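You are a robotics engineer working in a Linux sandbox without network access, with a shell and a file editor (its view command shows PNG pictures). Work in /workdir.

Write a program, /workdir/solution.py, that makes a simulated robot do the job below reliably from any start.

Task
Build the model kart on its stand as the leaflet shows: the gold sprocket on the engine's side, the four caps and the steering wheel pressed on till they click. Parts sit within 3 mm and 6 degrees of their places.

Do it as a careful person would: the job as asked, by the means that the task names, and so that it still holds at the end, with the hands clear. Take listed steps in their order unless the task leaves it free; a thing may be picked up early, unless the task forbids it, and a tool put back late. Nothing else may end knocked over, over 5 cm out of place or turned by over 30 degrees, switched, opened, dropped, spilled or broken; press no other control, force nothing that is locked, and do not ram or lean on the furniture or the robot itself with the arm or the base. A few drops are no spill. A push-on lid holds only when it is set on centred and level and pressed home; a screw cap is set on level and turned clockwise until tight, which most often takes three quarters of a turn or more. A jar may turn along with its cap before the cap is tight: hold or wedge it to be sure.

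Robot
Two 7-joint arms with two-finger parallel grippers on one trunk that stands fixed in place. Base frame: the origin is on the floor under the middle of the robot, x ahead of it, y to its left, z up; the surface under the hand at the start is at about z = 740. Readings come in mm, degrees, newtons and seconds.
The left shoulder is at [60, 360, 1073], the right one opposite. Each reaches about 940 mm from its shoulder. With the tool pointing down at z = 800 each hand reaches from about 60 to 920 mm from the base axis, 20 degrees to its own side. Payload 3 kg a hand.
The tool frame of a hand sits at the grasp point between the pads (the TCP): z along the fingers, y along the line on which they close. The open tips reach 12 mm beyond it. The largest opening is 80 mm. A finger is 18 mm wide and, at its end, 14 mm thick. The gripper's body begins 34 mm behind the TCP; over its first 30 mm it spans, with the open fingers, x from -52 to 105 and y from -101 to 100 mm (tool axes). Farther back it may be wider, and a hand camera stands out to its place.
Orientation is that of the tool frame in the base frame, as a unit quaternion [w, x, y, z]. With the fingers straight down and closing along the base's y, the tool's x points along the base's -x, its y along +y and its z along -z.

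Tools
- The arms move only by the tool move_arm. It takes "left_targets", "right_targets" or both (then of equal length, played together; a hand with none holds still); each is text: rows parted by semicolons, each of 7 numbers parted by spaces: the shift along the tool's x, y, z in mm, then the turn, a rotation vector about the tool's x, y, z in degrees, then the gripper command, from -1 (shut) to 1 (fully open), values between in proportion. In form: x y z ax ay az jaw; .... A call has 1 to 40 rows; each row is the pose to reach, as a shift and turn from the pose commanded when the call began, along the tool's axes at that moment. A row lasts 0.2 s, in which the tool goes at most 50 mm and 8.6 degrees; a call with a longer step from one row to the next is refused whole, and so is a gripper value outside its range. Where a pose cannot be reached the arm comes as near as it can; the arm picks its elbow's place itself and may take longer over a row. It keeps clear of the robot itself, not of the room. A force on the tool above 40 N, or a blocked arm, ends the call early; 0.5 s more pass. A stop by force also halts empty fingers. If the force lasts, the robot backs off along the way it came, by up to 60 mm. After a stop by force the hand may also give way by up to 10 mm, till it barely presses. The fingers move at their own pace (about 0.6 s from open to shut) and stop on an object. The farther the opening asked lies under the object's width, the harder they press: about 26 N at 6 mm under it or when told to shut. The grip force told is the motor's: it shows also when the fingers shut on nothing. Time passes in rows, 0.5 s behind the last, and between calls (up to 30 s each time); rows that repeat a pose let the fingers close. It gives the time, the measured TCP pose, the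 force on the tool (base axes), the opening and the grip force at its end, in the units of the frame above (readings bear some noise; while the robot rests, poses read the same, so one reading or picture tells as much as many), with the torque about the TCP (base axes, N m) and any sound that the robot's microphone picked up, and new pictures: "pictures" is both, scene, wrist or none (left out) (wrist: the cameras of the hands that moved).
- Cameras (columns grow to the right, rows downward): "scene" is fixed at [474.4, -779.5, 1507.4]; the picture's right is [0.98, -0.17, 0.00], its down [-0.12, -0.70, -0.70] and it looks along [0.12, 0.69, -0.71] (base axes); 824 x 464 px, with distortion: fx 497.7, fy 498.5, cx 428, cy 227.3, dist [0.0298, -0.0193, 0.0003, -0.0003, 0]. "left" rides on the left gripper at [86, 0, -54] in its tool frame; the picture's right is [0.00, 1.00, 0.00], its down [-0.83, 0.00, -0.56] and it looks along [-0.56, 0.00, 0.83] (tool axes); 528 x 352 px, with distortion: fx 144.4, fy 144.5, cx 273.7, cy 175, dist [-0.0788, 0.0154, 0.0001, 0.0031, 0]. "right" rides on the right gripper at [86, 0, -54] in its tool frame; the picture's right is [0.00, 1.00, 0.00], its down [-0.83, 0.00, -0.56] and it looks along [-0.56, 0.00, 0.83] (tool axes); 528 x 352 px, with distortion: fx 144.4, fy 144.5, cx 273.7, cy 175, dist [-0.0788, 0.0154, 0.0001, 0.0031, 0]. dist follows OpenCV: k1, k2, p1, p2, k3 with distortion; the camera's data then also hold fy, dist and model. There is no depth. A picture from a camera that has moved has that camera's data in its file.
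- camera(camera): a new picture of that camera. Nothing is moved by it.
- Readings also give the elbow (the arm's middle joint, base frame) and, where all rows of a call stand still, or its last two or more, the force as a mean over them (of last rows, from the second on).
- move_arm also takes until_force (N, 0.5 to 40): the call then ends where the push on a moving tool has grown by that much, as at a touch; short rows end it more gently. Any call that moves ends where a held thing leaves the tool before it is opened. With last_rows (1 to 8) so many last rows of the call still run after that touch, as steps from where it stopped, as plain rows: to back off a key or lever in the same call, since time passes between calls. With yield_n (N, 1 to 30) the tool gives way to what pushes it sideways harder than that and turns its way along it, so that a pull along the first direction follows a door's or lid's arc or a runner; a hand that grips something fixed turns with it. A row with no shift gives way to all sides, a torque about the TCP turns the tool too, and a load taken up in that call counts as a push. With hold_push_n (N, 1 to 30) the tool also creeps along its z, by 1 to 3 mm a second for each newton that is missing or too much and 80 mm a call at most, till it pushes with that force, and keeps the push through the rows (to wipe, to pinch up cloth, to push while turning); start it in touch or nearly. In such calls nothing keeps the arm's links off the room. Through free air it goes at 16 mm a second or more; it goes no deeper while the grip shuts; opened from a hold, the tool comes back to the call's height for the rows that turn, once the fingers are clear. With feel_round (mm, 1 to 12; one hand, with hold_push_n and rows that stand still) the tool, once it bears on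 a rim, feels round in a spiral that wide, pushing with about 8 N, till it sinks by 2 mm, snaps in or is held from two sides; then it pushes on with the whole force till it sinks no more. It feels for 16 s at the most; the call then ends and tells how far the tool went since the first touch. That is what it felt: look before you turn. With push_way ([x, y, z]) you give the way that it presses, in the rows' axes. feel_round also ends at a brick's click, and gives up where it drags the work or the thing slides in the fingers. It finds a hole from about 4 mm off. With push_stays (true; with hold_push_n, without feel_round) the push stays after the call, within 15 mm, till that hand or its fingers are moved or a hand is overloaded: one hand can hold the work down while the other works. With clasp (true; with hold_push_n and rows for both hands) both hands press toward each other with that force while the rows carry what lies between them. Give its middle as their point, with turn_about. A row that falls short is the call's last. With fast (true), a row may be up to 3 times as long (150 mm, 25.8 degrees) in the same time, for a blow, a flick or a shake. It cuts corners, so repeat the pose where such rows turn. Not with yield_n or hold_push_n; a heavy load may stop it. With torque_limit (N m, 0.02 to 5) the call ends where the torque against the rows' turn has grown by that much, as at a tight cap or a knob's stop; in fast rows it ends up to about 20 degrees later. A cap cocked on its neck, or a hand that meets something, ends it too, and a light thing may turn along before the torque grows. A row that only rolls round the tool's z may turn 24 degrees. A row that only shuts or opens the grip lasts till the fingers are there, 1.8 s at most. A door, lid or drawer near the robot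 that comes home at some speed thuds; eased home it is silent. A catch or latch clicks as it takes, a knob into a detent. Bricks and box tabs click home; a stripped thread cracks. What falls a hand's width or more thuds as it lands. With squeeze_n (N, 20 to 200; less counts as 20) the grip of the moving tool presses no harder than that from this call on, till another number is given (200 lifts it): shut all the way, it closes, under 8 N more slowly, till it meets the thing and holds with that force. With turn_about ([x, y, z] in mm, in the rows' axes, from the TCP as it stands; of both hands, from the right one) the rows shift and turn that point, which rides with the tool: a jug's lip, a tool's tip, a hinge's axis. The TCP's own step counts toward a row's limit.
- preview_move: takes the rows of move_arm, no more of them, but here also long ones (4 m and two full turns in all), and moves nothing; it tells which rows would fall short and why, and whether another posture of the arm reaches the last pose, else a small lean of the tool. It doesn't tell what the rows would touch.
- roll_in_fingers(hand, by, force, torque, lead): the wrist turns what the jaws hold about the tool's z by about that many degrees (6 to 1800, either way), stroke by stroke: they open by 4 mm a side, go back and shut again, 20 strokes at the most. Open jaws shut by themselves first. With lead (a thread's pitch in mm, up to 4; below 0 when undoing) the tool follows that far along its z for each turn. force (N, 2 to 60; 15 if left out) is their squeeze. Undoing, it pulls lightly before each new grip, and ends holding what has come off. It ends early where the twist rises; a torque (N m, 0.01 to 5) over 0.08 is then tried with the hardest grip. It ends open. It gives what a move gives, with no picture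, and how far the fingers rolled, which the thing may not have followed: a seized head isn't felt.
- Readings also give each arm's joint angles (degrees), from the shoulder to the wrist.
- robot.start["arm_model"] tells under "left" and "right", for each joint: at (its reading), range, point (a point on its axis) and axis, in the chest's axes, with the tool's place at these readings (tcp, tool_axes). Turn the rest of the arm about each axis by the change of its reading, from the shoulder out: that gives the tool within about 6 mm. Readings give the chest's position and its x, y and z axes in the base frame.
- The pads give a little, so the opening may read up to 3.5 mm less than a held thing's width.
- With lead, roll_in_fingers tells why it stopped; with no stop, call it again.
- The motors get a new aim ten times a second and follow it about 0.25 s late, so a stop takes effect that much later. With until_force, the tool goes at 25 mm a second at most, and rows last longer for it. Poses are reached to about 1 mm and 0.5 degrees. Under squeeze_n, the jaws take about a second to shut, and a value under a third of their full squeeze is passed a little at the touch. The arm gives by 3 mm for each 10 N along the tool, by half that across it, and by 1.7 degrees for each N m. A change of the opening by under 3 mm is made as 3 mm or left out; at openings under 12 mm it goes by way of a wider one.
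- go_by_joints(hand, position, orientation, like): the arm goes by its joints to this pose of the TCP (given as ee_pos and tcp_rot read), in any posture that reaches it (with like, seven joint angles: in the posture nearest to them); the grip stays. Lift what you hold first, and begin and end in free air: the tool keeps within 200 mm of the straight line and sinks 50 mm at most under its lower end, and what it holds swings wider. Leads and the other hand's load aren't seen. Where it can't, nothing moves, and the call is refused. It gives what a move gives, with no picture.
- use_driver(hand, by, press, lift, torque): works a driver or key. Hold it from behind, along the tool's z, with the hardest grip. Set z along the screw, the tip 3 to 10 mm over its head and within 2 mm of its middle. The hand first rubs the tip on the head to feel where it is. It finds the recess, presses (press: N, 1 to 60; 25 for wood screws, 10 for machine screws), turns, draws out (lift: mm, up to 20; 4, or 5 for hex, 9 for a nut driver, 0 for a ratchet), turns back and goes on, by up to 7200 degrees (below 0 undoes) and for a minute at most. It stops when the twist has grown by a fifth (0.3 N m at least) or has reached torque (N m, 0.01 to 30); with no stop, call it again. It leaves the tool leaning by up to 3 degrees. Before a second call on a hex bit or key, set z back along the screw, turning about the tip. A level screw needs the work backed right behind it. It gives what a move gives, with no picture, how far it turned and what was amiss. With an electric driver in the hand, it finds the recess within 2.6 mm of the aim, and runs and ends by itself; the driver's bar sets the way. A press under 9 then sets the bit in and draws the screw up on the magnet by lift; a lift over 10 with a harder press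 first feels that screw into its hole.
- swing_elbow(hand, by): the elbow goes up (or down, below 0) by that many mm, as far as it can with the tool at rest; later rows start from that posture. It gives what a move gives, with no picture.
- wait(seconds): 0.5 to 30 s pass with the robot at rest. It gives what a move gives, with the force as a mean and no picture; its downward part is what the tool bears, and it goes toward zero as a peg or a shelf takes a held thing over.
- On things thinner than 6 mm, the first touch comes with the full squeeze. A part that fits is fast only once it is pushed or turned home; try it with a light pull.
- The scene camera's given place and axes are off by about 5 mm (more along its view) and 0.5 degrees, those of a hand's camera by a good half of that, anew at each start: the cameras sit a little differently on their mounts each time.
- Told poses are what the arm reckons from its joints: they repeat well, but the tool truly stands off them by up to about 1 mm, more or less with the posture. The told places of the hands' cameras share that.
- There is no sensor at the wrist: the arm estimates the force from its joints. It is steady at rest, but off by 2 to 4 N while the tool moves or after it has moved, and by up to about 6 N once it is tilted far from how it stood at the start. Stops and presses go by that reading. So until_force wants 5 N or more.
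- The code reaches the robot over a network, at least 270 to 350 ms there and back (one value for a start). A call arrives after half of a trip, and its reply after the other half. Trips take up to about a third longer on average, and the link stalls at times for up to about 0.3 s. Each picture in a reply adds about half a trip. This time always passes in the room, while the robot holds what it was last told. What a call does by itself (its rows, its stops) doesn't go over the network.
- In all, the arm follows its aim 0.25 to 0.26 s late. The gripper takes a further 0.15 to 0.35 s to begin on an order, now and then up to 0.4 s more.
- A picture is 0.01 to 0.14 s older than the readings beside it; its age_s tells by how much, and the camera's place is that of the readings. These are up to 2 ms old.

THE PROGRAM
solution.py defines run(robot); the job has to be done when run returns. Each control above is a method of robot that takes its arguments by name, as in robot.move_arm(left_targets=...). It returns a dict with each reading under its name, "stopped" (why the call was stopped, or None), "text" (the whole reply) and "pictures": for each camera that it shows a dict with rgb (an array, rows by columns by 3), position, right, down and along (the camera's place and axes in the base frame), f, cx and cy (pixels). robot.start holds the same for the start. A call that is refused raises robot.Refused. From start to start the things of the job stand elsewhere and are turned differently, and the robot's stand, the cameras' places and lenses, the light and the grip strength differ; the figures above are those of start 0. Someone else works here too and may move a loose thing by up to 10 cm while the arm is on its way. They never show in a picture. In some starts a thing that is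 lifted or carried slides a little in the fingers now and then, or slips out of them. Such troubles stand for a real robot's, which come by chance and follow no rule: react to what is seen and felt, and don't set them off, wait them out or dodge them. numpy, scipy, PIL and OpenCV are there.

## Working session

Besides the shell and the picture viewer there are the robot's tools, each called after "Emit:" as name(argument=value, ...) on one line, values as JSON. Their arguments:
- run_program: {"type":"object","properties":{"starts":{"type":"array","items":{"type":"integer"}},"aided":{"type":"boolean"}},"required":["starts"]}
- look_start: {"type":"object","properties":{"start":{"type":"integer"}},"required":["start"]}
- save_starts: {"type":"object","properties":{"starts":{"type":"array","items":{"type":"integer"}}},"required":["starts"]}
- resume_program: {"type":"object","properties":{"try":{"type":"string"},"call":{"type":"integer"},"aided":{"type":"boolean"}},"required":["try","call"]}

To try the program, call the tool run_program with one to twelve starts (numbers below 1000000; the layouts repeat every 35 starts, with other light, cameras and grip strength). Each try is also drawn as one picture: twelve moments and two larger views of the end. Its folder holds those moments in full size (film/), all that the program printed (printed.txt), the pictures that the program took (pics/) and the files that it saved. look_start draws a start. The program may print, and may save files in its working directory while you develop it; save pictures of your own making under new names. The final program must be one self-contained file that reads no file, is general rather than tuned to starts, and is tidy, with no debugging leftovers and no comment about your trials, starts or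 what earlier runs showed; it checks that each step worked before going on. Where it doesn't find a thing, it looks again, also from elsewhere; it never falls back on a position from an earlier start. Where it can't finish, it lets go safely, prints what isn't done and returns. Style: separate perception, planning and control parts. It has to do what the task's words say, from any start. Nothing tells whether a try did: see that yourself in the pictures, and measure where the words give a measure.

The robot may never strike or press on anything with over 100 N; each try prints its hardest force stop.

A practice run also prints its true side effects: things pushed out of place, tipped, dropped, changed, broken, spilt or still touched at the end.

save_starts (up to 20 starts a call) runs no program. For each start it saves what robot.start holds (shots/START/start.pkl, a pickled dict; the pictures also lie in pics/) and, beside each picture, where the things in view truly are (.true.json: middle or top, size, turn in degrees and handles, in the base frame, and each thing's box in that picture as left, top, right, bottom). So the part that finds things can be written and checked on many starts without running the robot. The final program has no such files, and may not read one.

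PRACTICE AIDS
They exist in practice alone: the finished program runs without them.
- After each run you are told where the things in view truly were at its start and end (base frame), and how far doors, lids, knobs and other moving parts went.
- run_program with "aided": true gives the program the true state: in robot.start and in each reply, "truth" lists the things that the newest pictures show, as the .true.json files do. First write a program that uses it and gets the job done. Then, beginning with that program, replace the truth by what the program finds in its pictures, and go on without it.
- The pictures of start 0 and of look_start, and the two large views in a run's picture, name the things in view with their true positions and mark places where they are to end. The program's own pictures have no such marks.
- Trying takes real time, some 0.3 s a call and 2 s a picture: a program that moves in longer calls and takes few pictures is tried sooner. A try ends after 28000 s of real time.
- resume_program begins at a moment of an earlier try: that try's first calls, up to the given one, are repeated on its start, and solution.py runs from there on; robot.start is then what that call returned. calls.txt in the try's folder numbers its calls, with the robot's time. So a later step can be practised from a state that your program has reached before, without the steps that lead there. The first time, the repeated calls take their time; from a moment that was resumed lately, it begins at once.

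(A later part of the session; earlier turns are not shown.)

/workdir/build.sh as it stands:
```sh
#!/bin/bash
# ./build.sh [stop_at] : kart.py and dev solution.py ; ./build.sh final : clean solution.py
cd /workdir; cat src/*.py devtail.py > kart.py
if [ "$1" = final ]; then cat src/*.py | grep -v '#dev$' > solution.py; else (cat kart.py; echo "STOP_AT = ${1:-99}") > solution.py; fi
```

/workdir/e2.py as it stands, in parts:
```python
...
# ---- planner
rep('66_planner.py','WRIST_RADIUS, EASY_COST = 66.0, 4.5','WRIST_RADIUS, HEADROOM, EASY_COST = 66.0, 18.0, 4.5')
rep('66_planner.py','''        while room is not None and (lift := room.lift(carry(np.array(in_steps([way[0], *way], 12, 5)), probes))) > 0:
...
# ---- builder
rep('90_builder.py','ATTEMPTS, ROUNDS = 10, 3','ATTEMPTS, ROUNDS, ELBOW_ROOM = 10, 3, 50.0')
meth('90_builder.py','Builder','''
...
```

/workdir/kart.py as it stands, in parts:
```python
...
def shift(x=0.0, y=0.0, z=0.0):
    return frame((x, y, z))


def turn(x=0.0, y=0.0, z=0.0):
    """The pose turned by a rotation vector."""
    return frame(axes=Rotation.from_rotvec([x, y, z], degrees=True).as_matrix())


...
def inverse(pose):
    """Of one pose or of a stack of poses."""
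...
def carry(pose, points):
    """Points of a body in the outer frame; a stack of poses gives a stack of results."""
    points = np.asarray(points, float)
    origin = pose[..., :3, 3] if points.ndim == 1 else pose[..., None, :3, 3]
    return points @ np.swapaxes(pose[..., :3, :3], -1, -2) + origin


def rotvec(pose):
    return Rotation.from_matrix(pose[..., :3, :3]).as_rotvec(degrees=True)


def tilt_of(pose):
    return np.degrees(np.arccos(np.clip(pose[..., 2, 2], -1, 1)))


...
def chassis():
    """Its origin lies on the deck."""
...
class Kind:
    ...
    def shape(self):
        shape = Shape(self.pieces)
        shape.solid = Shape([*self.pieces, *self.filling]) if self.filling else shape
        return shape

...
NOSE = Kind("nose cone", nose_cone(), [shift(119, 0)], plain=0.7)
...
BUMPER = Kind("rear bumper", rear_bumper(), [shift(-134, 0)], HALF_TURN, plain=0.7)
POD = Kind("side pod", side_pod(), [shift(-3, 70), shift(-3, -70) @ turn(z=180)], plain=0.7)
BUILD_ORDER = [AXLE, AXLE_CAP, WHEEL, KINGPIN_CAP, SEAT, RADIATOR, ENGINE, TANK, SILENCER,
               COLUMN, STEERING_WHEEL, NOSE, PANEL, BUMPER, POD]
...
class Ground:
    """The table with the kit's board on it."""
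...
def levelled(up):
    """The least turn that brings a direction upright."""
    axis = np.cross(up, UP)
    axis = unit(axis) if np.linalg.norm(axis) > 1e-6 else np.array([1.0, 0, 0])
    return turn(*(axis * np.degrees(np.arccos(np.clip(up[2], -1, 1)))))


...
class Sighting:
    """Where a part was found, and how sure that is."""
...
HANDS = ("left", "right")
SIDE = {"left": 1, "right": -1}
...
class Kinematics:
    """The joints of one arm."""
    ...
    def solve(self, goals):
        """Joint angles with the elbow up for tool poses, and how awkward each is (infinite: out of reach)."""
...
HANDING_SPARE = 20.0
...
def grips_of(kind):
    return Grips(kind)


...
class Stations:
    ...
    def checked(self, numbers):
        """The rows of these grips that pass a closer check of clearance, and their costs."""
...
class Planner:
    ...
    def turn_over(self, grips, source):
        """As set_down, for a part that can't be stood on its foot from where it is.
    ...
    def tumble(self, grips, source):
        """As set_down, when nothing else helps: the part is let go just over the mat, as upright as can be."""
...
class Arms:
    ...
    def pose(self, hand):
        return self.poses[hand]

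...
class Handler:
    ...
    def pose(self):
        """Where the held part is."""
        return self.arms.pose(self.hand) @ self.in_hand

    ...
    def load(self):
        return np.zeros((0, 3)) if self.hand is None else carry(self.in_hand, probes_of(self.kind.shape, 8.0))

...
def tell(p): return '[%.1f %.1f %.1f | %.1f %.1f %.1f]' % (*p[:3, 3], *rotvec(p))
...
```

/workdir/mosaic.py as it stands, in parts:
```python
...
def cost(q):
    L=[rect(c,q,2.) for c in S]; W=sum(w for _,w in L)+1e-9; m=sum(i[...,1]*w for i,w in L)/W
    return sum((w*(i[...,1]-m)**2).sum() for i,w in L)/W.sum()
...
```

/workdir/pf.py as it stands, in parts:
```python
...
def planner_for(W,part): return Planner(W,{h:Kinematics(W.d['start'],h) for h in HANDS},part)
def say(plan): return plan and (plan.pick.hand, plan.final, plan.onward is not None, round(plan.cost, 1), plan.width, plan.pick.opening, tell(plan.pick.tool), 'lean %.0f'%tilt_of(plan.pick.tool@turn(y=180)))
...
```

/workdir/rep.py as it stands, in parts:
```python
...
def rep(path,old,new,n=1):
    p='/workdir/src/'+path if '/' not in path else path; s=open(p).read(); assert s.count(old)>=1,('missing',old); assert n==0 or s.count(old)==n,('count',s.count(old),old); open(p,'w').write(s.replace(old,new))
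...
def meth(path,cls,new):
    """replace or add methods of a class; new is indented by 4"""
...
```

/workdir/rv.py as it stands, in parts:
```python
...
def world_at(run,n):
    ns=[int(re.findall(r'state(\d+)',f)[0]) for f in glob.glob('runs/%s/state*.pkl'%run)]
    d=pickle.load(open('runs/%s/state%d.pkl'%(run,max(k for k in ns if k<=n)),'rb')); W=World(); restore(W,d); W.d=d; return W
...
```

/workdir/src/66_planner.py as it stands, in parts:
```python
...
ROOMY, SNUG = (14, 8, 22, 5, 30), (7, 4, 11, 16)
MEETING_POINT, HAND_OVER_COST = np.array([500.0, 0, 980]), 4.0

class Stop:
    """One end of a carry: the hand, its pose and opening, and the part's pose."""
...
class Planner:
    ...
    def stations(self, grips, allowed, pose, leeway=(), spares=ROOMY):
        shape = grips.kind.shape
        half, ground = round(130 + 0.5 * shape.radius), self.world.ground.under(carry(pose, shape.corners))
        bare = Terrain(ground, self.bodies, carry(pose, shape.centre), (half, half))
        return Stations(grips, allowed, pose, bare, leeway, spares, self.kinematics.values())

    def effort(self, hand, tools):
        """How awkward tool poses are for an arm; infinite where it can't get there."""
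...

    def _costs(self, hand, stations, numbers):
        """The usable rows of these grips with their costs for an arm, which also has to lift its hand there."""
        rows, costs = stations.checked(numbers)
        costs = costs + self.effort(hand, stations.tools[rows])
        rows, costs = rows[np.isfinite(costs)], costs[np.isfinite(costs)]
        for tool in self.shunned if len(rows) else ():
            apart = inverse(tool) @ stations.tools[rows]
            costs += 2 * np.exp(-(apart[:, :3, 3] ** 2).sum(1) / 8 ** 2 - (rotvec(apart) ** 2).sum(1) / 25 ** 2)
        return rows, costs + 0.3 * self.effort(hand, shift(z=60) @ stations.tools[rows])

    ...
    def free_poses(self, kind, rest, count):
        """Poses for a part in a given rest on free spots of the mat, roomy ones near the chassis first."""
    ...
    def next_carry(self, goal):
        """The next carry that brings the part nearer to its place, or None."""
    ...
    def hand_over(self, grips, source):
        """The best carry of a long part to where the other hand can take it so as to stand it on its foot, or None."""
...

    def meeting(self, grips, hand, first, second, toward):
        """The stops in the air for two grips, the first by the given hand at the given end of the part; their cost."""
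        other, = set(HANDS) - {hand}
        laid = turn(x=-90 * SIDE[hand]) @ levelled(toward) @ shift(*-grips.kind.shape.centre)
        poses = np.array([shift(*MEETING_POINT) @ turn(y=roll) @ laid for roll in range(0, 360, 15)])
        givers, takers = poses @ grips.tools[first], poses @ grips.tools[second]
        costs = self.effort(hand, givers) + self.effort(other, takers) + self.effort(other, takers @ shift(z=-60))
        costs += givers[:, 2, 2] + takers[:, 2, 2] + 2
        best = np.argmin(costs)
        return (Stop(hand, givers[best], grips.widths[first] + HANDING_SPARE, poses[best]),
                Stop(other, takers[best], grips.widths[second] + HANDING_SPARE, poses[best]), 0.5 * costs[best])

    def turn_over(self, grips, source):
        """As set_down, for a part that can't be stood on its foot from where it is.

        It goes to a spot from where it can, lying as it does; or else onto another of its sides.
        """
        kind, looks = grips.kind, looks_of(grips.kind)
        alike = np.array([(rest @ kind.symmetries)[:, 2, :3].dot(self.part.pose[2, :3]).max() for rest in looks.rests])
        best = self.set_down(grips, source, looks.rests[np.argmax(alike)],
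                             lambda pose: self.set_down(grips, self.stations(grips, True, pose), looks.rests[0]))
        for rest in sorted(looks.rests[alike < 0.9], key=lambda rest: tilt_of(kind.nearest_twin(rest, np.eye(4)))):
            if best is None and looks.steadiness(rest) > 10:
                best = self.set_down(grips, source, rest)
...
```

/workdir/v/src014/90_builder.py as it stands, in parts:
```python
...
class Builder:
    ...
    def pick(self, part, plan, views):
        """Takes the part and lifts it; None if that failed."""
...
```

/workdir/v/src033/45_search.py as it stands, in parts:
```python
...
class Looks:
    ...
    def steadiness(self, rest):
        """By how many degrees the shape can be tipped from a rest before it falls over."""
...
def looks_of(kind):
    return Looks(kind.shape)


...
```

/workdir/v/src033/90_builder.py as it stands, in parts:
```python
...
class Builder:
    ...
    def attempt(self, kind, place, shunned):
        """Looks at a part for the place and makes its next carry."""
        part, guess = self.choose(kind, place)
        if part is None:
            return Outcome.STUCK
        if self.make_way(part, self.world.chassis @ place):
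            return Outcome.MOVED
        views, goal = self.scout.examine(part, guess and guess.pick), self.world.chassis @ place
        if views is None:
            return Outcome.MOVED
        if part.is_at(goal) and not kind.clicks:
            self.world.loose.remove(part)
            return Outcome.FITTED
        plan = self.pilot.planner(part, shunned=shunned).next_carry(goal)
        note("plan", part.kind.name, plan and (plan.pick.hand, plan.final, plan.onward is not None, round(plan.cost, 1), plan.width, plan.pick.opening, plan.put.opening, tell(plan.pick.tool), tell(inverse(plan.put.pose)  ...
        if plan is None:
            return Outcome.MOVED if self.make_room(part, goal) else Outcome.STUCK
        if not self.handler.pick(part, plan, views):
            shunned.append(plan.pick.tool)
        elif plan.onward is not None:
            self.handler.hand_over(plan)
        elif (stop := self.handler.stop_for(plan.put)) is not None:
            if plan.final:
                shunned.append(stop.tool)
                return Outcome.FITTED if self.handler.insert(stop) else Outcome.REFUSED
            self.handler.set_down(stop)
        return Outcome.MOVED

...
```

```bash
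cd /workdir && for r in 033_start159 033_start163 033_start167; do echo $r; grep -B3 -A3 "go failed" runs/$r/log.txt | grep -v settle | cut -c1-250; done; grep -B6 -A6 "#134 " runs/033_start159/log.txt | cut -c1-220; cat rests.py
```

```text
033_start159
== checkpoint 300 fitted 8 real 529 cpu 84 MB 442
===== radiator
   #301 t671 move r 16r  -> [428.7, -501.2, 1047.9] F[0.7, -0.9, 1.4] w55.5  
go failed left (423.1080566990131, 120.22961085870612) [ 111.5   35.6 -135.5  146.7   27.2   63.5  -42.8]
   #302 t673 move l 4r  -> [427.8, 499.2, 1019.8] F[1.3, 0.3, 0.9] w80.0  
   #303 t678 go_b l 1r {'hand': 'left'} -> [653.2, 268.3, 1019.6] F[1.1, 1.6, 0.2] w80.0  
   #304 t680 move l 6r  -> [710.4, 258.7, 846.1] F[1.5, 2.2, -1.0] w80.0  
033_start163
   #109 t225 move l 17r  -> [569.5, -96.4, 867.4] F[0.9, 0.7, 0.5] w79.9  
   #110 pic l
go failed left (188.1128498591022, 0.20111652859400603) [-99.  -50.7 131.2  92.6  43.9  57.6 -42.2]
   #111 t228 move l 6r  -> [507.0, -41.1, 1019.8] F[0.5, 0.9, -0.3] w79.9  
   #112 t233 go_b l 1r {'hand': 'left'} -> [379.3, -148.0, 1019.5] F[-0.4, 0.8, 0.8] w79.9  
   #113 t235 move l 5r  -> [406.7, -189.4, 868.0] F[0.6, 0.6, 1.0] w79.9  
--
   #405 t891 move l 7r  -> [519.1, 386.5, 873.7] F[-0.7, 0.7, 0.6] w79.9  
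   #406 pic l
go failed left (187.15155339740613, 0.33241560922275604) [ 105.6  -18.1 -112.5  143.7  -32.    33.3  -10.3]
   #407 t893 move l 5r  -> [518.8, 387.2, 1019.6] F[0.4, 0.1, 0.9] w79.9  
   #408 t896 go_b l 1r {'hand': 'left'} -> [425.4, 223.7, 1020.3] F[-0.6, 0.0, 0.5] w79.9  
   #409 t898 move l 5r  -> [423.8, 225.2, 873.2] F[0.7, -0.4, 0.3] w79.9  
--
inspect side pod 4 [0.2 -0.5 0.6 | -0.9 0.9 0.3] 1.39 True at 472.4 85.9 780.2 yaw 90 tilt 1 TRUE e pod [-0.4  1.1 -1.2] yaw 90.0 tilt 0
===== kingpin cap
   #549 t1215 move l 10r  -> [429.6, 500.6, 1049.5] F[-0.5, -0.9, 1.2] w79.9  
go failed right (377.80320502655763, 179.7708186771942) [ 110.    37.1 -134.   146.7   28.6   63.8  -43.7]
   #550 t1216 move r 4r  -> [429.1, -499.0, 1020.6] F[0.4, 1.3, 0.9] w79.9  
   #551 t1221 go_b r 1r {'hand': 'right'} -> [650.4, -292.0, 1020.7] F[0.7, 0.1, -1.8] w79.9  
   #552 t1223 move r 6r  -> [650.3, -291.9, 824.0] F[1.0, 1.1, 0.4] w79.9  
033_start167
   #463 t964 move l 27r  -> [510.9, 312.2, 832.9] F[-0.2, -0.3, 1.4] w79.9  
   #464 pic l
go failed left (119.78441178041575, 0.30018572835844426) [-101.5  -33.7  114.3  141.6   55.9   37.7  -32.5]
   #465 t966 move l 6r  -> [511.2, 312.0, 1020.2] F[0.4, -0.4, -1.2] w79.9  
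   #466 t970 go_b l 1r {'hand': 'left'} -> [510.3, 191.1, 1019.9] F[-0.7, 1.3, -0.9] w79.9  
   #467 t972 move l 6r  -> [511.8, 192.7, 833.1] F[0.0, -0.1, 0.1] w79.9  
examine axle cap (1.71, array([0.6, 0.6]), 'at 676.6 205.8 756.4 yaw 71 tilt 0 TRUE e cap [-0.6  0.2 -0.4] yaw -109.0 tilt 0')
plan axle cap ('left', True, False, 2.3, 30.000911815601285, 38.000911815601285, 41.000911815601285, '[671.1 207.7 764.7 | 27.3 162.9 -3.6]', '[-0.0 -5.9 14.8 | -119.3 119.3 15.7]')
   #132 t291 move l 5r  -> [671.7, 207.0, 795.8] F[-0.4, 0.8, -0.3] w38.0  
   #133 pic l
      settle [0.2 -0.1 0.1 | -0.1 -0.0 0.0] 0.023
confirm [0.5 0.4 -0.0 | -0.1 -0.4 -0.0] 0.82 [0.3 -0.1 0.2 | 0.0 0.0 0.1] 0.81 at 676.5 205.5 756.7 yaw -109 tilt 0 TRUE e cap [-0.5  0.5 -0.7] yaw -109.0 tilt 0
   #134 t295 move l 9r {'until_force': 7.0} -> [672.5, 206.9, 765.0] F[0.4, 1.0, -1.7] w38.0 row 9 (left hand): the force on the tool passed its limit at 40 N (the 
   #135 t296 move l 2r {'until_force': 7.0} -> [671.9, 207.9, 765.2] F[0.4, 1.5, -2.0] w38.0  
reach True [-0.1 0.6 -0.6 | 0.1 -0.2 -0.1]
   #136 t298 move l 1r  -> [671.0, 207.6, 765.2] F[0.7, 1.4, -1.3] w29.5  
grip 29.5 30.000911815601285
   #137 t300 move l 5r {'until_force': 14.0} -> [671.9, 207.4, 780.3] F[0.5, 0.0, 0.1] w29.5  
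   #138 t301 move l 2r  -> [672.0, 207.3, 812.9] F[-1.5, -0.4, -1.2] w29.5  
# rests.py KIND... : can every rest of a kind be brought to its place?
from rv import *
import sys
tl=lambda k,p:tilt_of(k.nearest_twin(p,np.eye(4)))
W=world_at('021_start47',60); K={h:Kinematics(W.d['start'],h) for h in HANDS}
want=sys.argv[1:]; rng=np.random.default_rng(int(os.environ.get('SEED',0)))
for k in BUILD_ORDER:
    for i,place in enumerate(k.places):
        p=[p for p in W.loose if p.kind is k][0]
        if i==0 and (not want or any(w in k.name for w in want)):
            L=looks_of(k); out=[]; t=time.time(); seen=[]
            for r in L.rests:
                if L.steadiness(r)<6 or any(((r@k.symmetries)[:,2,:3]@s).max()>0.93 for s in seen): continue
                seen.append(r[2,:3]); P=Planner(W,K,p); fp=P.free_poses(k,r,8); p.pose=fp[rng.integers(len(fp))]; m='%s s%.0f:'%(np.round(r[2,:3],1).tolist(),L.steadiness(r))
                for n in range(5):
                    c=Planner(W,K,p).next_carry(W.chassis@place)
                    if c is None: m+=' NONE'; break
                    m+=' %s%.0f'%(c.pick.hand[0],c.cost)
                    if c.final: break
                    if c.onward:
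                        o=c.onward; st=next(Planner(W,K,p).ways_down(o.pick.hand,Hold(k,inverse(o.pick.tool)@o.pick.pose,o.width)),None); m+='HO'; c.put=st or c.put
                    q=c.put.pose; j=np.argmax([((r2@k.symmetries)[:,2,:3]@q[2,:3]).max() for r2 in L.rests]); tw=(L.rests[j]@k.symmetries); tw=tw[np.argmax(tw[:,2,:3]@q[2,:3])]
                    up=q[:3,:3]@tw[2,:3]; ax=np.cross(up,UP); q=turns_about((ax/max(np.linalg.norm(ax),1e-9)*np.degrees(np.arccos(min(1,up[2]))))[None],q[:3,3])[0]@q
                    p.pose=shift(z=W.ground.mat-carry(q,k.shape.corners)[:,2].min())@q; m+='>t%.0f'%tl(k,p.pose)
                else: m+=' LOOP'
                if n>1 or c is None: out.append(m)
            print(k.name,len(seen),'%.0fs'%(time.time()-t),' | '.join(out).replace(', ',','),flush=True)
        W.loose.remove(p); W.fitted.append((k,place))
```

```bash
cd /workdir && export OMP_NUM_THREADS=1 OPENBLAS_NUM_THREADS=1
python - <<'E'
from rv import *
for k in BUILD_ORDER:
    if k.long_way is not None:
        L=looks_of(k); print(k.name,k.long_way,len(k.symmetries),[(np.round(r[2,:3],1).tolist(),round(L.steadiness(r))) for r in L.rests])
E
grep -n "def rests" -B2 -A32 src/45_search.py; grep -n "def steadiness" -A10 src/45_search.py
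```

```text
nose cone [0. 1. 0.] 1 [([0.0, 0.0, 1.0], 22), ([0.0, 0.0, -1.0], 48), ([-0.6, 0.0, 0.8], 15), ([1.0, 0.0, 0.0], 8), ([-1.0, 0.0, 0.0], 8)]
rear bumper [0. 1. 0.] 2 [([0.0, 0.0, 1.0], 32), ([-1.0, 0.0, 0.0], 19), ([1.0, 0.0, 0.0], 14), ([0.0, 0.0, -1.0], 20), ([0.0, -1.0, 0.0], 1), ([0.0, 1.0, 0.0], 1)]
side pod [1. 0. 0.] 1 [([0.0, 0.0, 1.0], 32), ([0.0, 0.0, -1.0], 34), ([0.0, 1.0, 0.0], 9), ([0.0, -0.8, 0.6], 22), ([0.0, -1.0, 0.0], 5), ([1.0, 0.0, 0.0], 1), ([-1.0, 0.0, 0.0], 1)]
143:    def steadiness(self, rest):
144-        """By how many degrees the shape can be tipped from a rest before it falls over."""
145-        corners = carry(rest, self.shape.corners)
146-        base = corners[corners[:, 2] < corners[:, 2].min() + 0.7, :2]
147-        middle = carry(rest, np.average(self.shape.skin, axis=0, weights=self.shape.skin_area))
148-        ways = unit(DIRECTIONS[:, :2])
149-        return np.degrees(np.arctan2(((base - middle[:2]) @ ways.T).max(0).min(), middle[2]))
150-
151-
152-@functools.cache
153-def looks_of(kind):
```

```bash
cd /workdir && export OMP_NUM_THREADS=1 OPENBLAS_NUM_THREADS=1 && python - <<'E'
from rep import *
meth('66_planner.py','Planner','''
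    def meeting(self, grips, hand, first, second, toward):
        """The stops in the air for two grips, the first by the given hand at the given end of the part; their cost.

        No hand may point upward, which would bring its wrist down to the table.
        """
        other, = set(HANDS) - {hand}
        laid = turn(x=-90 * SIDE[hand]) @ levelled(toward) @ shift(*-grips.kind.shape.centre)
        poses = np.array([shift(*point) @ turn(y=roll) @ laid for point in MEETING_POINTS for roll in range(0, 360, 15)])
        givers, takers = poses @ grips.tools[first], poses @ grips.tools[second]
        costs = self.effort(hand, givers) + self.effort(other, takers) + self.effort(other, takers @ shift(z=-60))
        costs += self.aversion(givers) + sum(np.where(tools[:, 2, 2] < 0.1, 1 + tools[:, 2, 2], np.inf) for tools in (givers, takers))
        best = np.argmin(costs)
        return (Stop(hand, givers[best], grips.widths[first] + HANDING_SPARE, poses[best]),
                Stop(other, takers[best], grips.widths[second] + HANDING_SPARE, poses[best]), 0.5 * costs[best])

    def _costs(self, hand, stations, numbers):
        """The usable rows of these grips with their costs for an arm, which also has to lift its hand there."""
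        rows, costs = stations.checked(numbers)
        costs = costs + self.effort(hand, stations.tools[rows])
        rows, costs = rows[np.isfinite(costs)], costs[np.isfinite(costs)]
        return rows, costs + self.aversion(stations.tools[rows]) + 0.3 * self.effort(hand, shift(z=60) @ stations.tools[rows])
''')
rep('66_planner.py','''    def _costs(self, hand, stations, numbers):''','''    def aversion(self, tools):
        """What it costs that tool poses are like the shunned ones."""
        costs = np.zeros(len(tools))
        for tool in self.shunned if len(tools) else ():
            apart = inverse(tool) @ tools
            costs += 2 * np.exp(-(apart[:, :3, 3] ** 2).sum(1) / 8 ** 2 - (rotvec(apart) ** 2).sum(1) / 25 ** 2)
        return costs

    def _costs(self, hand, stations, numbers):''')
rep('66_planner.py',"MEETING_POINT, HAND_OVER_COST = np.array([500.0, 0, 980]), 4.0","MEETING_POINTS, HAND_OVER_COST = ((500, 0, 980), (560, 0, 980)), 4.0")
rep('90_builder.py','''            self.handler.hand_over(plan)
''','''            shunned.append(plan.put.tool)
            self.handler.hand_over(plan)
''')
E
./build.sh; cat > ho.py <<'E'
from pf import *
W=world_at('033_start162',466); K={h:Kinematics(W.d['start'],h) for h in HANDS}
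for k in (BUMPER,POD,NOSE):
  p=([q for q in W.loose if q.kind is k] or [Sighting(k,np.eye(4),1)])[0]
  for r in looks_of(k).rests[1:]:
    if looks_of(k).steadiness(r)<7: continue
    P=planner_for(W,p); p.pose=P.free_poses(k,r,4)[1]; t=time.time()
    c=planner_for(W,p).next_carry(W.chassis@k.places[0]); print(k.name,r[2,:3].round(1),c and (c.pick.hand,c.onward is not None,round(c.cost,1)),'%.0fs'%(time.time()-t),end=' ')
    if c and c.onward:
        for s in (c.put,c.onward.pick): j,a=K[s.hand].solve([s.tool]); print(s.hand[0],s.tool[:3,3].round(),s.tool[:3,2].round(2),j[0].round(),end=' ')
    print(flush=True)
E
grep -n "^BUILD_ORDER" -A3 src/*.py; python ho.py
```

```text
src/25_parts.py:90:BUILD_ORDER = [AXLE, AXLE_CAP, WHEEL, KINGPIN_CAP, SEAT, RADIATOR, ENGINE, TANK, SILENCER,
src/25_parts.py-91-               COLUMN, STEERING_WHEEL, NOSE, PANEL, BUMPER, POD]
src/25_parts.py-92-SEARCH_ORDER = [AXLE, BUMPER, NOSE, POD, PANEL, SEAT, ENGINE, TANK, WHEEL, STEERING_WHEEL,
src/25_parts.py-93-                COLUMN, SILENCER, RADIATOR, KINGPIN_CAP, AXLE_CAP]
rear bumper [-1.  0.  0.] ('right', True, 6.5) 3s r [569. -27. 981.] [-0.75  0.5  -0.43] [ 17.  40.   1.  81.  46. 104. -63.] l [559.  27. 983.] [ 0.43 -0.5  -0.75] [  39.    9.    1.  129.   85.    6. -141.] 
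rear bumper [1. 0. 0.] ('right', True, 6.5) 3s r [569. -27. 981.] [-0.75  0.5  -0.43] [ 17.  40.   1.  81.  46. 104. -63.] l [559.  27. 983.] [ 0.43 -0.5  -0.75] [  39.    9.    1.  129.   85.    6. -141.] 
rear bumper [ 0.  0. -1.] ('right', False, 4.0) 17s 
side pod [ 0.  0. -1.] ('left', False, 4.3) 12s 
side pod [0. 1. 0.] ('left', True, 6.3) 2s l [565.  20. 983.] [-0.75 -0.5  -0.43] [ 18.  40.   1.  82.  47. 104. -62.] r [557. -20. 985.] [ 0.43  0.5  -0.75] [  39.    9.    1.  129.   83.    5. -139.] 
side pod [ 0.  -0.8  0.6] ('left', True, 9.6) 3s l [496.  30. 987.] [ 0.35 -0.71 -0.61] [ 37.  -0.   1. 138. 110.  21.  13.] r [501. -20. 985.] [-0.22  0.5  -0.84] [ 29.   8.   1. 125.  43.  53. -85.] 
nose cone [ 0.  0. -1.] ('left', False, 6.4) 12s 
nose cone [-0.6  0.   0.8] ('left', False, 7.0) 5s 
nose cone [1. 0. 0.] ('left', True, 6.4) 2s l [498.  26. 982.] [ 0.43 -0.5  -0.75] [ 45.   3.   1. 136.  98.   2.  31.] r [505. -26. 983.] [-0.75  0.5  -0.43] [ 20.  30.   1.  99.  47.  98. -66.] 
nose cone [-1.  0.  0.] ('left', True, 6.4) 2s l [498.  26. 982.] [ 0.43 -0.5  -0.75] [ 45.   3.   1. 136.  98.   2.  31.] r [505. -26. 983.] [-0.75  0.5  -0.43] [ 20.  30.   1.  99.  47.  98. -66.] 
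```

```bash
cd /workdir && export OMP_NUM_THREADS=1 OPENBLAS_NUM_THREADS=1 && (SEED=1 python rests.py bumper pod nose > /tmp/a.txt 2>&1 &); python rests.py bumper pod nose; sleep 20; cat /tmp/a.txt
```

```text
nose cone 5 28s 
rear bumper 3 25s 
side pod 4 29s [0.0,0.0,-1.0] s34: l4>t90 r5>t0 r2
nose cone 5 29s 
rear bumper 3 23s 
side pod 4 30s [0.0,0.0,-1.0] s34: r4>t90 r5>t0 r2
```

```bash
cd /workdir && export OMP_NUM_THREADS=1 OPENBLAS_NUM_THREADS=1 && sed -i 's/if n>1 or c is None: out.append(m)/if n>int(os.environ.get("MIN",1)) or c is None: out.append(m)/' rests.py && (MIN=0 SEED=1 python rests.py bumper nose > /tmp/a.txt 2>&1 &); MIN=0 python rests.py bumper nose; sleep 8; cat /tmp/a.txt
```

```text
nose cone 5 30s [0.0,0.0,-1.0] s48: r5>t0 r3 | [-0.6,0.0,0.8] s15: l7>t0 r3 | [1.0,0.0,0.0] s8: l6HO>t0 r3 | [-1.0,0.0,0.0] s8: l6HO>t0 r3
rear bumper 3 29s [-1.0,0.0,0.0] s19: l6HO>t0 r1 | [0.0,0.0,-1.0] s20: l4>t90 r4
nose cone 5 30s [0.0,0.0,-1.0] s48: l4>t0 r3 | [-0.6,0.0,0.8] s15: l7>t0 r3 | [1.0,0.0,0.0] s8: l6HO>t0 r3 | [-1.0,0.0,0.0] s8: l6HO>t0 r3
rear bumper 3 26s [-1.0,0.0,0.0] s19: l6HO>t0 r1 | [0.0,0.0,-1.0] s20: r4>t90 r4
```

```bash
cd /workdir && export OMP_NUM_THREADS=1 OPENBLAS_NUM_THREADS=1 && cat > ho2.py <<'E'
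from pf import *
W=world_at('033_start162',466)
for k in (BUMPER,NOSE):
    p=([q for q in W.loose if q.kind is k] or [Sighting(k,np.eye(4),1)])[0]
    r=[r for r in looks_of(k).rests if r[2,2]<-0.9][0]
    P=planner_for(W,p); p.pose=P.free_poses(k,r,4)[1]
    P=planner_for(W,p); g=grips_of(k); s=P.stations(g,True,p.pose)
    for name,c in (('ho',P.hand_over(g,s)),('turn',P.turn_over(g,s)),('tumble',P.tumble(g,s))):
        print(k.name,name,c and (say(c),'put up',c.put.pose[2,:3].round(2),'put lean',round(tilt_of(c.put.tool@turn(y=180))),'grip',tell(inverse(c.put.pose)@c.put.tool)),flush=True)
E
python ho2.py
```

```text
rear bumper ho None
rear bumper turn None
rear bumper tumble (('right', False, False, 4.0, 17.604506103278254, 31.604506103278254, '[615.5 -239.7 770.5 | -65.5 -113.5 -32.3]', 'lean 52'), 'put up', array([ 0.  , -0.97,  0.26]), 'put lean', 53, 'grip', '[0.0 -60.9 6.7 | -41.0 41.0 83.1]')
nose cone ho None
nose cone turn None
nose cone tumble (('left', False, False, 4.4, 32.30328830679355, 46.30328830679355, '[550.4 356.0 770.8 | 65.5 -113.5 32.3]', 'lean 52'), 'put up', array([0.  , 0.97, 0.26]), 'put lean', 53, 'grip', '[5.8 20.7 2.1 | 41.0 41.0 -83.1]')
```

```bash
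cd /workdir && export OMP_NUM_THREADS=1 OPENBLAS_NUM_THREADS=1 && python - <<'E'
from rep import *
meth('66_planner.py','Planner','''
    def meeting(self, grips, hand, first, second, toward):
        """The stops in the air for two grips, the first by the given hand at the given end of the part; their cost.

        Each hand comes from its own side, and none points upward, which would bring its wrist down to the table.
        """
        other, = set(HANDS) - {hand}
        laid = turn(x=-90 * SIDE[hand]) @ levelled(toward) @ shift(*-grips.kind.shape.centre)
        ways = np.array(list(itertools.product((0, 45, -45, 75, -75), range(0, 360, 15))))
        poses = shift(*MEETING_POINT) @ np.array([turn(z=yaw) @ turn(y=roll) for yaw, roll in ways]) @ laid
        givers, takers = poses @ grips.tools[first], poses @ grips.tools[second]
        costs = np.abs(ways[:, 0]) / 90 + self.aversion(givers)
        for arm, tools in ((hand, givers), (other, takers)):
            costs += np.where((tools[:, 2, 2] < 0.1) & (SIDE[arm] * tools[:, 1, 2] < -0.35), 1 + tools[:, 2, 2], np.inf)
        rows = np.flatnonzero(np.isfinite(costs))
        for arm, tools in ((hand, givers), (other, takers), (other, takers @ shift(z=-60))):
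            costs[rows] += self.effort(arm, tools[rows])
        best = np.argmin(costs)
        return (Stop(hand, givers[best], grips.widths[first] + HANDING_SPARE, poses[best]),
                Stop(other, takers[best], grips.widths[second] + HANDING_SPARE, poses[best]), 0.5 * costs[best])
''')
rep('66_planner.py',"MEETING_POINTS, HAND_OVER_COST = ((500, 0, 980), (560, 0, 980)), 4.0","MEETING_POINT, HAND_OVER_COST = (520, 0, 980), 4.0")
E
./build.sh; python ho.py
```

```text
rear bumper [-1.  0.  0.] ('right', True, 6.5) 4s r [529. -27. 981.] [-0.75  0.5  -0.43] [ 19.  33.   1.  93.  47. 100. -65.] l [519.  27. 983.] [ 0.43 -0.5  -0.75] [  43.    5.    1.  134.   93.    4. -146.] 
rear bumper [1. 0. 0.] ('right', True, 6.5) 3s r [529. -27. 981.] [-0.75  0.5  -0.43] [ 19.  33.   1.  93.  47. 100. -65.] l [519.  27. 983.] [ 0.43 -0.5  -0.75] [  43.    5.    1.  134.   93.    4. -146.] 
rear bumper [ 0.  0. -1.] ('right', True, 7.3) 3s r [537. -21. 980.] [0.26 0.97 0.  ] [ 20.  15.   1. 137. 122.  74. -66.] l [503.  21. 980.] [-0.26 -0.97  0.  ] [ 15.  22.   1. 126.  90.  89. -58.] 
side pod [ 0.  0. -1.] ('left', True, 7.6) 3s l [532.  23. 980.] [ 0.26 -0.97  0.  ] [ 20.  14.   1. 138. 122.  74. -67.] r [510. -18. 980.] [-0.26  0.97 -0.  ] [ 15.  23.   1. 125.  90.  89. -57.] 
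side pod [0. 1. 0.] ('left', True, 6.3) 2s l [525.  20. 983.] [-0.75 -0.5  -0.43] [ 19.  33.   1.  93.  47. 100. -65.] r [517. -20. 985.] [ 0.43  0.5  -0.75] [  43.    5.    1.  133.   92.    3. -144.] 
side pod [ 0.  -0.8  0.6] ('left', True, 9.6) 3s l [516.  30. 987.] [ 0.35 -0.71 -0.61] [ 35.   2.   1. 136. 107.  22.  15.] r [521. -20. 985.] [-0.22  0.5  -0.84] [ 28.  10.   1. 121.  42.  54. -85.] 
nose cone [ 0.  0. -1.] ('left', True, 7.3) 2s l [534.  22. 980.] [ 0.26 -0.97  0.  ] [ 20.  14.   1. 137. 122.  74. -66.] r [506. -22. 980.] [-0.26  0.97  0.  ] [ 15.  22.   1. 125.  90.  89. -58.] 
nose cone [-0.6  0.   0.8] ('left', False, 7.0) 4s 
nose cone [1. 0. 0.] ('left', True, 6.4) 2s l [518.  26. 982.] [ 0.43 -0.5  -0.75] [ 43.   5.   1. 134.  93.   3.  34.] r [525. -26. 983.] [-0.75  0.5  -0.43] [ 19.  33.   1.  94.  47. 100. -65.] 
nose cone [-1.  0.  0.] ('left', True, 6.4) 2s l [518.  26. 982.] [ 0.43 -0.5  -0.75] [ 43.   5.   1. 134.  93.   3.  34.] r [525. -26. 983.] [-0.75  0.5  -0.43] [ 19.  33.   1.  94.  47. 100. -65.] 
```

```bash
cd /workdir && export OMP_NUM_THREADS=1 OPENBLAS_NUM_THREADS=1 && python - <<'E'
from rv import *
D=pickle.load(open('runs/033_start162/state466.pkl','rb'))
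r=[r for r in looks_of(BUMPER).rests if r[2,2]<-0.9][0]; p=turn(z=35)@r; c=carry(p,BUMPER.shape.centre); p=shift(552.3-c[0],-215.3-c[1],750)@p
D['loose']=[(n,p if n=='rear bumper' else q,s) for n,q,s in D['loose']]; D['n']=495; D['out']={'right'}; D['asked']={'left':0,'right':80.0}
pickle.dump(D,open('v/state162_495.pkl','wb'))
E
echo /workdir/v/state162_495.pkl > resume.txt; ./build.sh 17; sed -n '495,496p' runs/033_start162/calls.txt | cut -c1-150
```

```text
495 1033.1 s camera
496 1044.4 s move_arm
```

Emit:
resume_program(try="033_start162", call=495, aided=true)

```text
start 162: the program ran to its end; ended at 1170 s after 59 calls; force stops 0; side effects: none; picture: runs/034_start162/film.png
truly, at the start (base frame, mm): kart rear axle middle [693.0, 285.0, 770.0], turned -90.0 degrees; kart front wheel middle [768.0, -131.0, 768.0], turned 73.0 degrees; side pod middle [506.0, 168.0, 761.0], turned -90.0 degrees; kart front wheel middle [706.0, -146.0, 768.0], turned -154.0 degrees; side pod middle [506.0, -8.0, 761.0], turned -90.0 degrees; kart seat middle [807.0, 133.0, 779.0], turned 19.0 degrees; kart engine middle [729.0, 397.0, 772.0], turned -41.0 degrees; kart radiator middle [517.0, 409.0, 775.0], turned 104.0 degrees; kart silencer middle [628.0, 432.0, 766.0], turned 115.0 degrees; steering column middle [667.0, -266.0, 776.0], turned 150.0 degrees; kart fuel tank middle [624.0, -249.0, 766.0], turned -95.0 degrees; number panel middle [621.0, -185.0, 777.0], turned 0.0 degrees; nose cone middle [659.0, -378.0, 752.0], turned -143.0 degrees; kart rear bumper middle [773.0, 532.0, 749.0], turned -84.0 degrees; axle cap middle [471.0, 343.0, 753.0], turned -20.0 degrees; kingpin cap middle [748.0, -235.0, 756.0], turned 77.0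 degrees
truly, at the end (base frame, mm): kart rear axle middle [644.0, 165.0, 781.0], turned -90.0 degrees; kart front wheel middle [583.0, 4.0, 779.0], turned 90.0 degrees; side pod middle [506.0, 168.0, 761.0], turned -90.0 degrees; kart front wheel middle [706.0, 4.0, 779.0], turned -90.0 degrees; side pod middle [506.0, -8.0, 761.0], turned -90.0 degrees; kart seat middle [644.0, 120.0, 797.0], turned -90.0 degrees; kart engine middle [604.0, 119.0, 790.0], turned -90.0 degrees; kart radiator middle [685.0, 118.0, 793.0], turned 90.0 degrees; kart silencer middle [644.0, 194.0, 784.0], turned 90.0 degrees; steering column middle [645.0, 64.0, 794.0], turned -89.0 degrees; kart fuel tank middle [645.0, 31.0, 784.0], turned -90.0 degrees; number panel middle [645.0, -3.0, 795.0], turned -90.0 degrees; nose cone middle [644.0, -40.0, 779.0], turned -90.0 degrees; kart rear bumper middle [644.0, 218.0, 782.0], turned -90.0 degrees; axle cap middle [599.0, 165.0, 792.0], turned -90.0 degrees; kingpin cap middle [597.0, 4.0, 793.0], turned 61.0 degrees
Stopped: dev stop
Not fitted: side pod, side pod, a pressed-on part that came loose
```

```bash
cd /workdir && grep -v settle runs/034_start162/log.txt | cut -c1-190 | sed -n 1,62p
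```

```text
===== rear bumper
make way? side pod 3.8
   #496 t1038 move r 5r  -> [554.2, -284.6, 833.9] F[-1.9, -0.5, 1.5] w80.0  
   #497 pic r
   #498 t1040 move r 4r  -> [613.9, -182.5, 834.1] F[-2.0, 0.5, 1.1] w80.0  
   #499 pic r
examine rear bumper (1.46, array([1.4, 0.6]), 'at 552.5 -214.8 762.6 yaw 34 tilt 180 TRUE umper [ 1.5 -0.2  1.4] yaw 34.0 tilt 180')
   #500 t1048 move r 27r  -> [552.5, -146.3, 832.7] F[0.9, 1.7, 1.8] w80.0  
   #501 pic r
   #502 t1050 move r 4r  -> [493.8, -248.6, 832.4] F[-0.7, 0.9, -0.2] w80.0  
   #503 pic r
examine rear bumper (1.47, array([0.3, 0.1]), 'at 552.7 -214.9 762.7 yaw -145 tilt 180 TRUE umper [ 1.3 -0.1  1.3] yaw 34.0 tilt 180')
plan rear bumper ('right', False, True, 7.3, 17.604313432908384, 31.604313432908384, 37.604313432908384, '[567.8 -236.9 765.6 | -70.9 -134.8 -19.0]', '[0.0 26.7 10.9 | 23.5 23.5 -87.8]')
   #504 t1061 move r 31r  -> [569.3, -237.1, 795.0] F[-1.2, -0.4, -0.5] w31.6  
   #505 pic r
confirm [0.4 0.3 -0.7 | 1.1 -0.9 -0.3] 0.43 [0.0 -0.1 0.0 | 0.0 -0.1 -0.0] 0.6 at 552.7 -214.8 762.6 yaw 35 tilt 180 TRUE umper [ 1.3 -0.2  1.4] yaw 34.0 tilt 180
   #506 t1064 move r 9r {'until_force': 7.0} -> [569.4, -237.4, 765.6] F[-1.3, 1.5, 2.1] w31.6  
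reach True [-0.6 0.3 -0.4 | -0.2 0.3 0.0]
   #507 t1066 move r 1r  -> [569.4, -237.4, 765.6] F[-0.9, 1.4, 1.7] w17.4  
grip 17.4 17.604313432908384
   #508 t1067 move r 5r {'until_force': 14.0} -> [568.6, -237.0, 781.0] F[-2.3, 1.9, -1.1] w17.4  
   #509 t1069 move r 2r  -> [568.4, -236.8, 805.9] F[-0.8, -1.4, 1.5] w17.4  
   #510 pic r
in hand [0.9 0.1 -2.1 | -0.3 -0.8 -0.3] 1.31 at 551.7 -214.0 804.7 yaw 34 tilt 179 TRUE umper [ 2.3 -1.  -0.7] yaw 34.0 tilt 179
   #511 t1073 move r 15r  -> [539.3, -21.3, 981.3] F[-0.8, -0.2, -0.7] w17.4  
   #512 pic r
in hand [1.2 -0.0 2.2 | -0.4 -0.8 -0.4] 1.34 at 519.5 2.2 981.8 yaw -144 tilt 89 TRUE umper [ 2.5 -3.2 -0.8] yaw 24.0 tilt 90
   #513 t1077 move l 14r  -> [519.2, 81.5, 982.9] F[1.1, -0.5, -0.1] w38.0  
   #514 t1082 move l 16r {'until_force': 7.0} -> [503.0, 24.3, 982.5] F[3.0, 0.8, -3.1] w38.0  
   #515 t1083 move l 1r  -> [503.1, 24.7, 981.7] F[3.0, 1.2, -2.9] w17.4  
hand over True 17.4 17.604463366718846 [-0.3 0.0 -0.9 | 0.1 0.2 -0.2]
   #516 t1084 move r 1r  -> [539.3, -21.2, 980.4] F[-0.9, 1.4, 2.8] w37.4  
   #517 t1086 move r 5r  -> [522.3, -89.1, 980.6] F[-0.8, 2.0, 1.9] w37.4  
   #518 t1090 move r 14r  -> [430.9, -499.9, 1050.5] F[-1.0, -0.5, 0.2] w37.4  
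   #519 pic l
in hand [-2.4 -0.0 -0.8 | -0.2 -5.9 -0.2] 1.02 at 524.5 3.5 982.0 yaw -108 tilt 89 TRUE umper [-3.5 -4.5  0. ] yaw -27.0 tilt 90 SLID 1.25 at 527.6 1.8 982.0 yaw -102 tilt 89 TRUE umper [-6.
SLIP
   #520 t1092 move l 3r {'until_force': 14.0} -> [502.9, 24.3, 986.7] F[1.5, 0.2, -2.3] w17.4  
elbow left [ 15.  21.   1. 126.  89.  90. -57.] [122. -85. -99. 132.  13.  34. -19.] [296.0, 586.2, 1088.0]
   #521 t1095 swin l 1r {'hand': 'left', 'by': 300} -> [503.1, 24.5, 987.4] F[2.1, -0.5, -0.3] w17.4  {'left hand out of reach, approached as far as the arm can': 'row 1'}
      now [ 154.  -28. -136.  126.   78.   74.  -56.] [266.8, 396.0, 1323.1]
   #522 t1100 move l 20r  -> [570.4, 382.1, 791.1] F[0.9, 0.8, -1.8] w17.4  
   #523 t1102 move l 7r {'until_force': 7.0} -> [570.3, 382.1, 780.2] F[3.0, 2.8, -1.3] w17.4 row 5 (left hand): TOUCH; the commanded pose now lies on the row's lin 
   #524 t1104 move l 19r {'until_force': 7.0} -> [570.7, 382.3, 778.3] F[3.4, 2.2, 1.0] w17.4 row 5 (left hand): TOUCH; the commanded pose now lies on the row's lin 
   #525 t1105 move l 1r  -> [570.7, 382.2, 778.4] F[3.2, 2.1, 0.6] w24.4  
   #526 t1107 move l 4r  -> [570.4, 381.9, 802.9] F[0.0, 2.8, -0.8] w24.4  
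make way? side pod 3.8
go failed left (134.6883873495413, 23.108912101617268) [ 128.7  -37.1 -136.8  124.   -10.5   43.8 -122.5]
   #527 t1111 move l 6r  -> [570.7, 383.0, 1020.7] F[2.0, 1.6, -2.4] w80.0  
   #528 t1116 go_b l 1r {'hand': 'left'} -> [456.6, 369.8, 1019.9] F[1.4, 1.0, -1.5] w80.0  
   #529 t1117 move l 5r  -> [456.3, 370.1, 873.6] F[-0.4, 2.4, -0.1] w80.0  
   #530 pic l
   #531 t1120 move l 6r  -> [619.0, 277.4, 874.0] F[0.9, 1.7, -0.2] w80.0  
   #532 pic l
examine rear bumper (1.74, array([3.4, 0.7]), 'at 556.1 356.8 763.3 yaw 150 tilt 0 TRUE umper [-0.1  1.2  0.7] yaw 150.0 tilt 0')
   #533 t1126 move l 21r  -> [615.8, 323.6, 833.0] F[1.3, 1.4, 0.8] w80.0  
   #534 pic l
   #535 t1128 move l 4r  -> [557.2, 426.7, 833.4] F[1.5, 0.9, 1.5] w80.0  
   #536 pic l
examine rear bumper (1.64, array([0.1, 0.1]), 'at 556.2 356.7 763.3 yaw 150 tilt 0 TRUE umper [-0.2  1.3  0.7] yaw 150.0 tilt 0')
plan rear bumper ('left', True, False, 1.4, 17.6036722784047, 31.6036722784047, 28.6036722784047, '[581.4 399.8 769.2 | 89.7 -156.1 -0.0]', '[0.0 49.9 19.7 | 127.3 -127.3 -0.0]')
   #537 t1133 move l 6r  -> [580.7, 400.3, 794.1] F[1.3, 1.6, -1.7] w31.6  
```

```bash
cd /workdir && ./build.sh && cp solution.py v/sol035.py
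```

```text
(no output)
```

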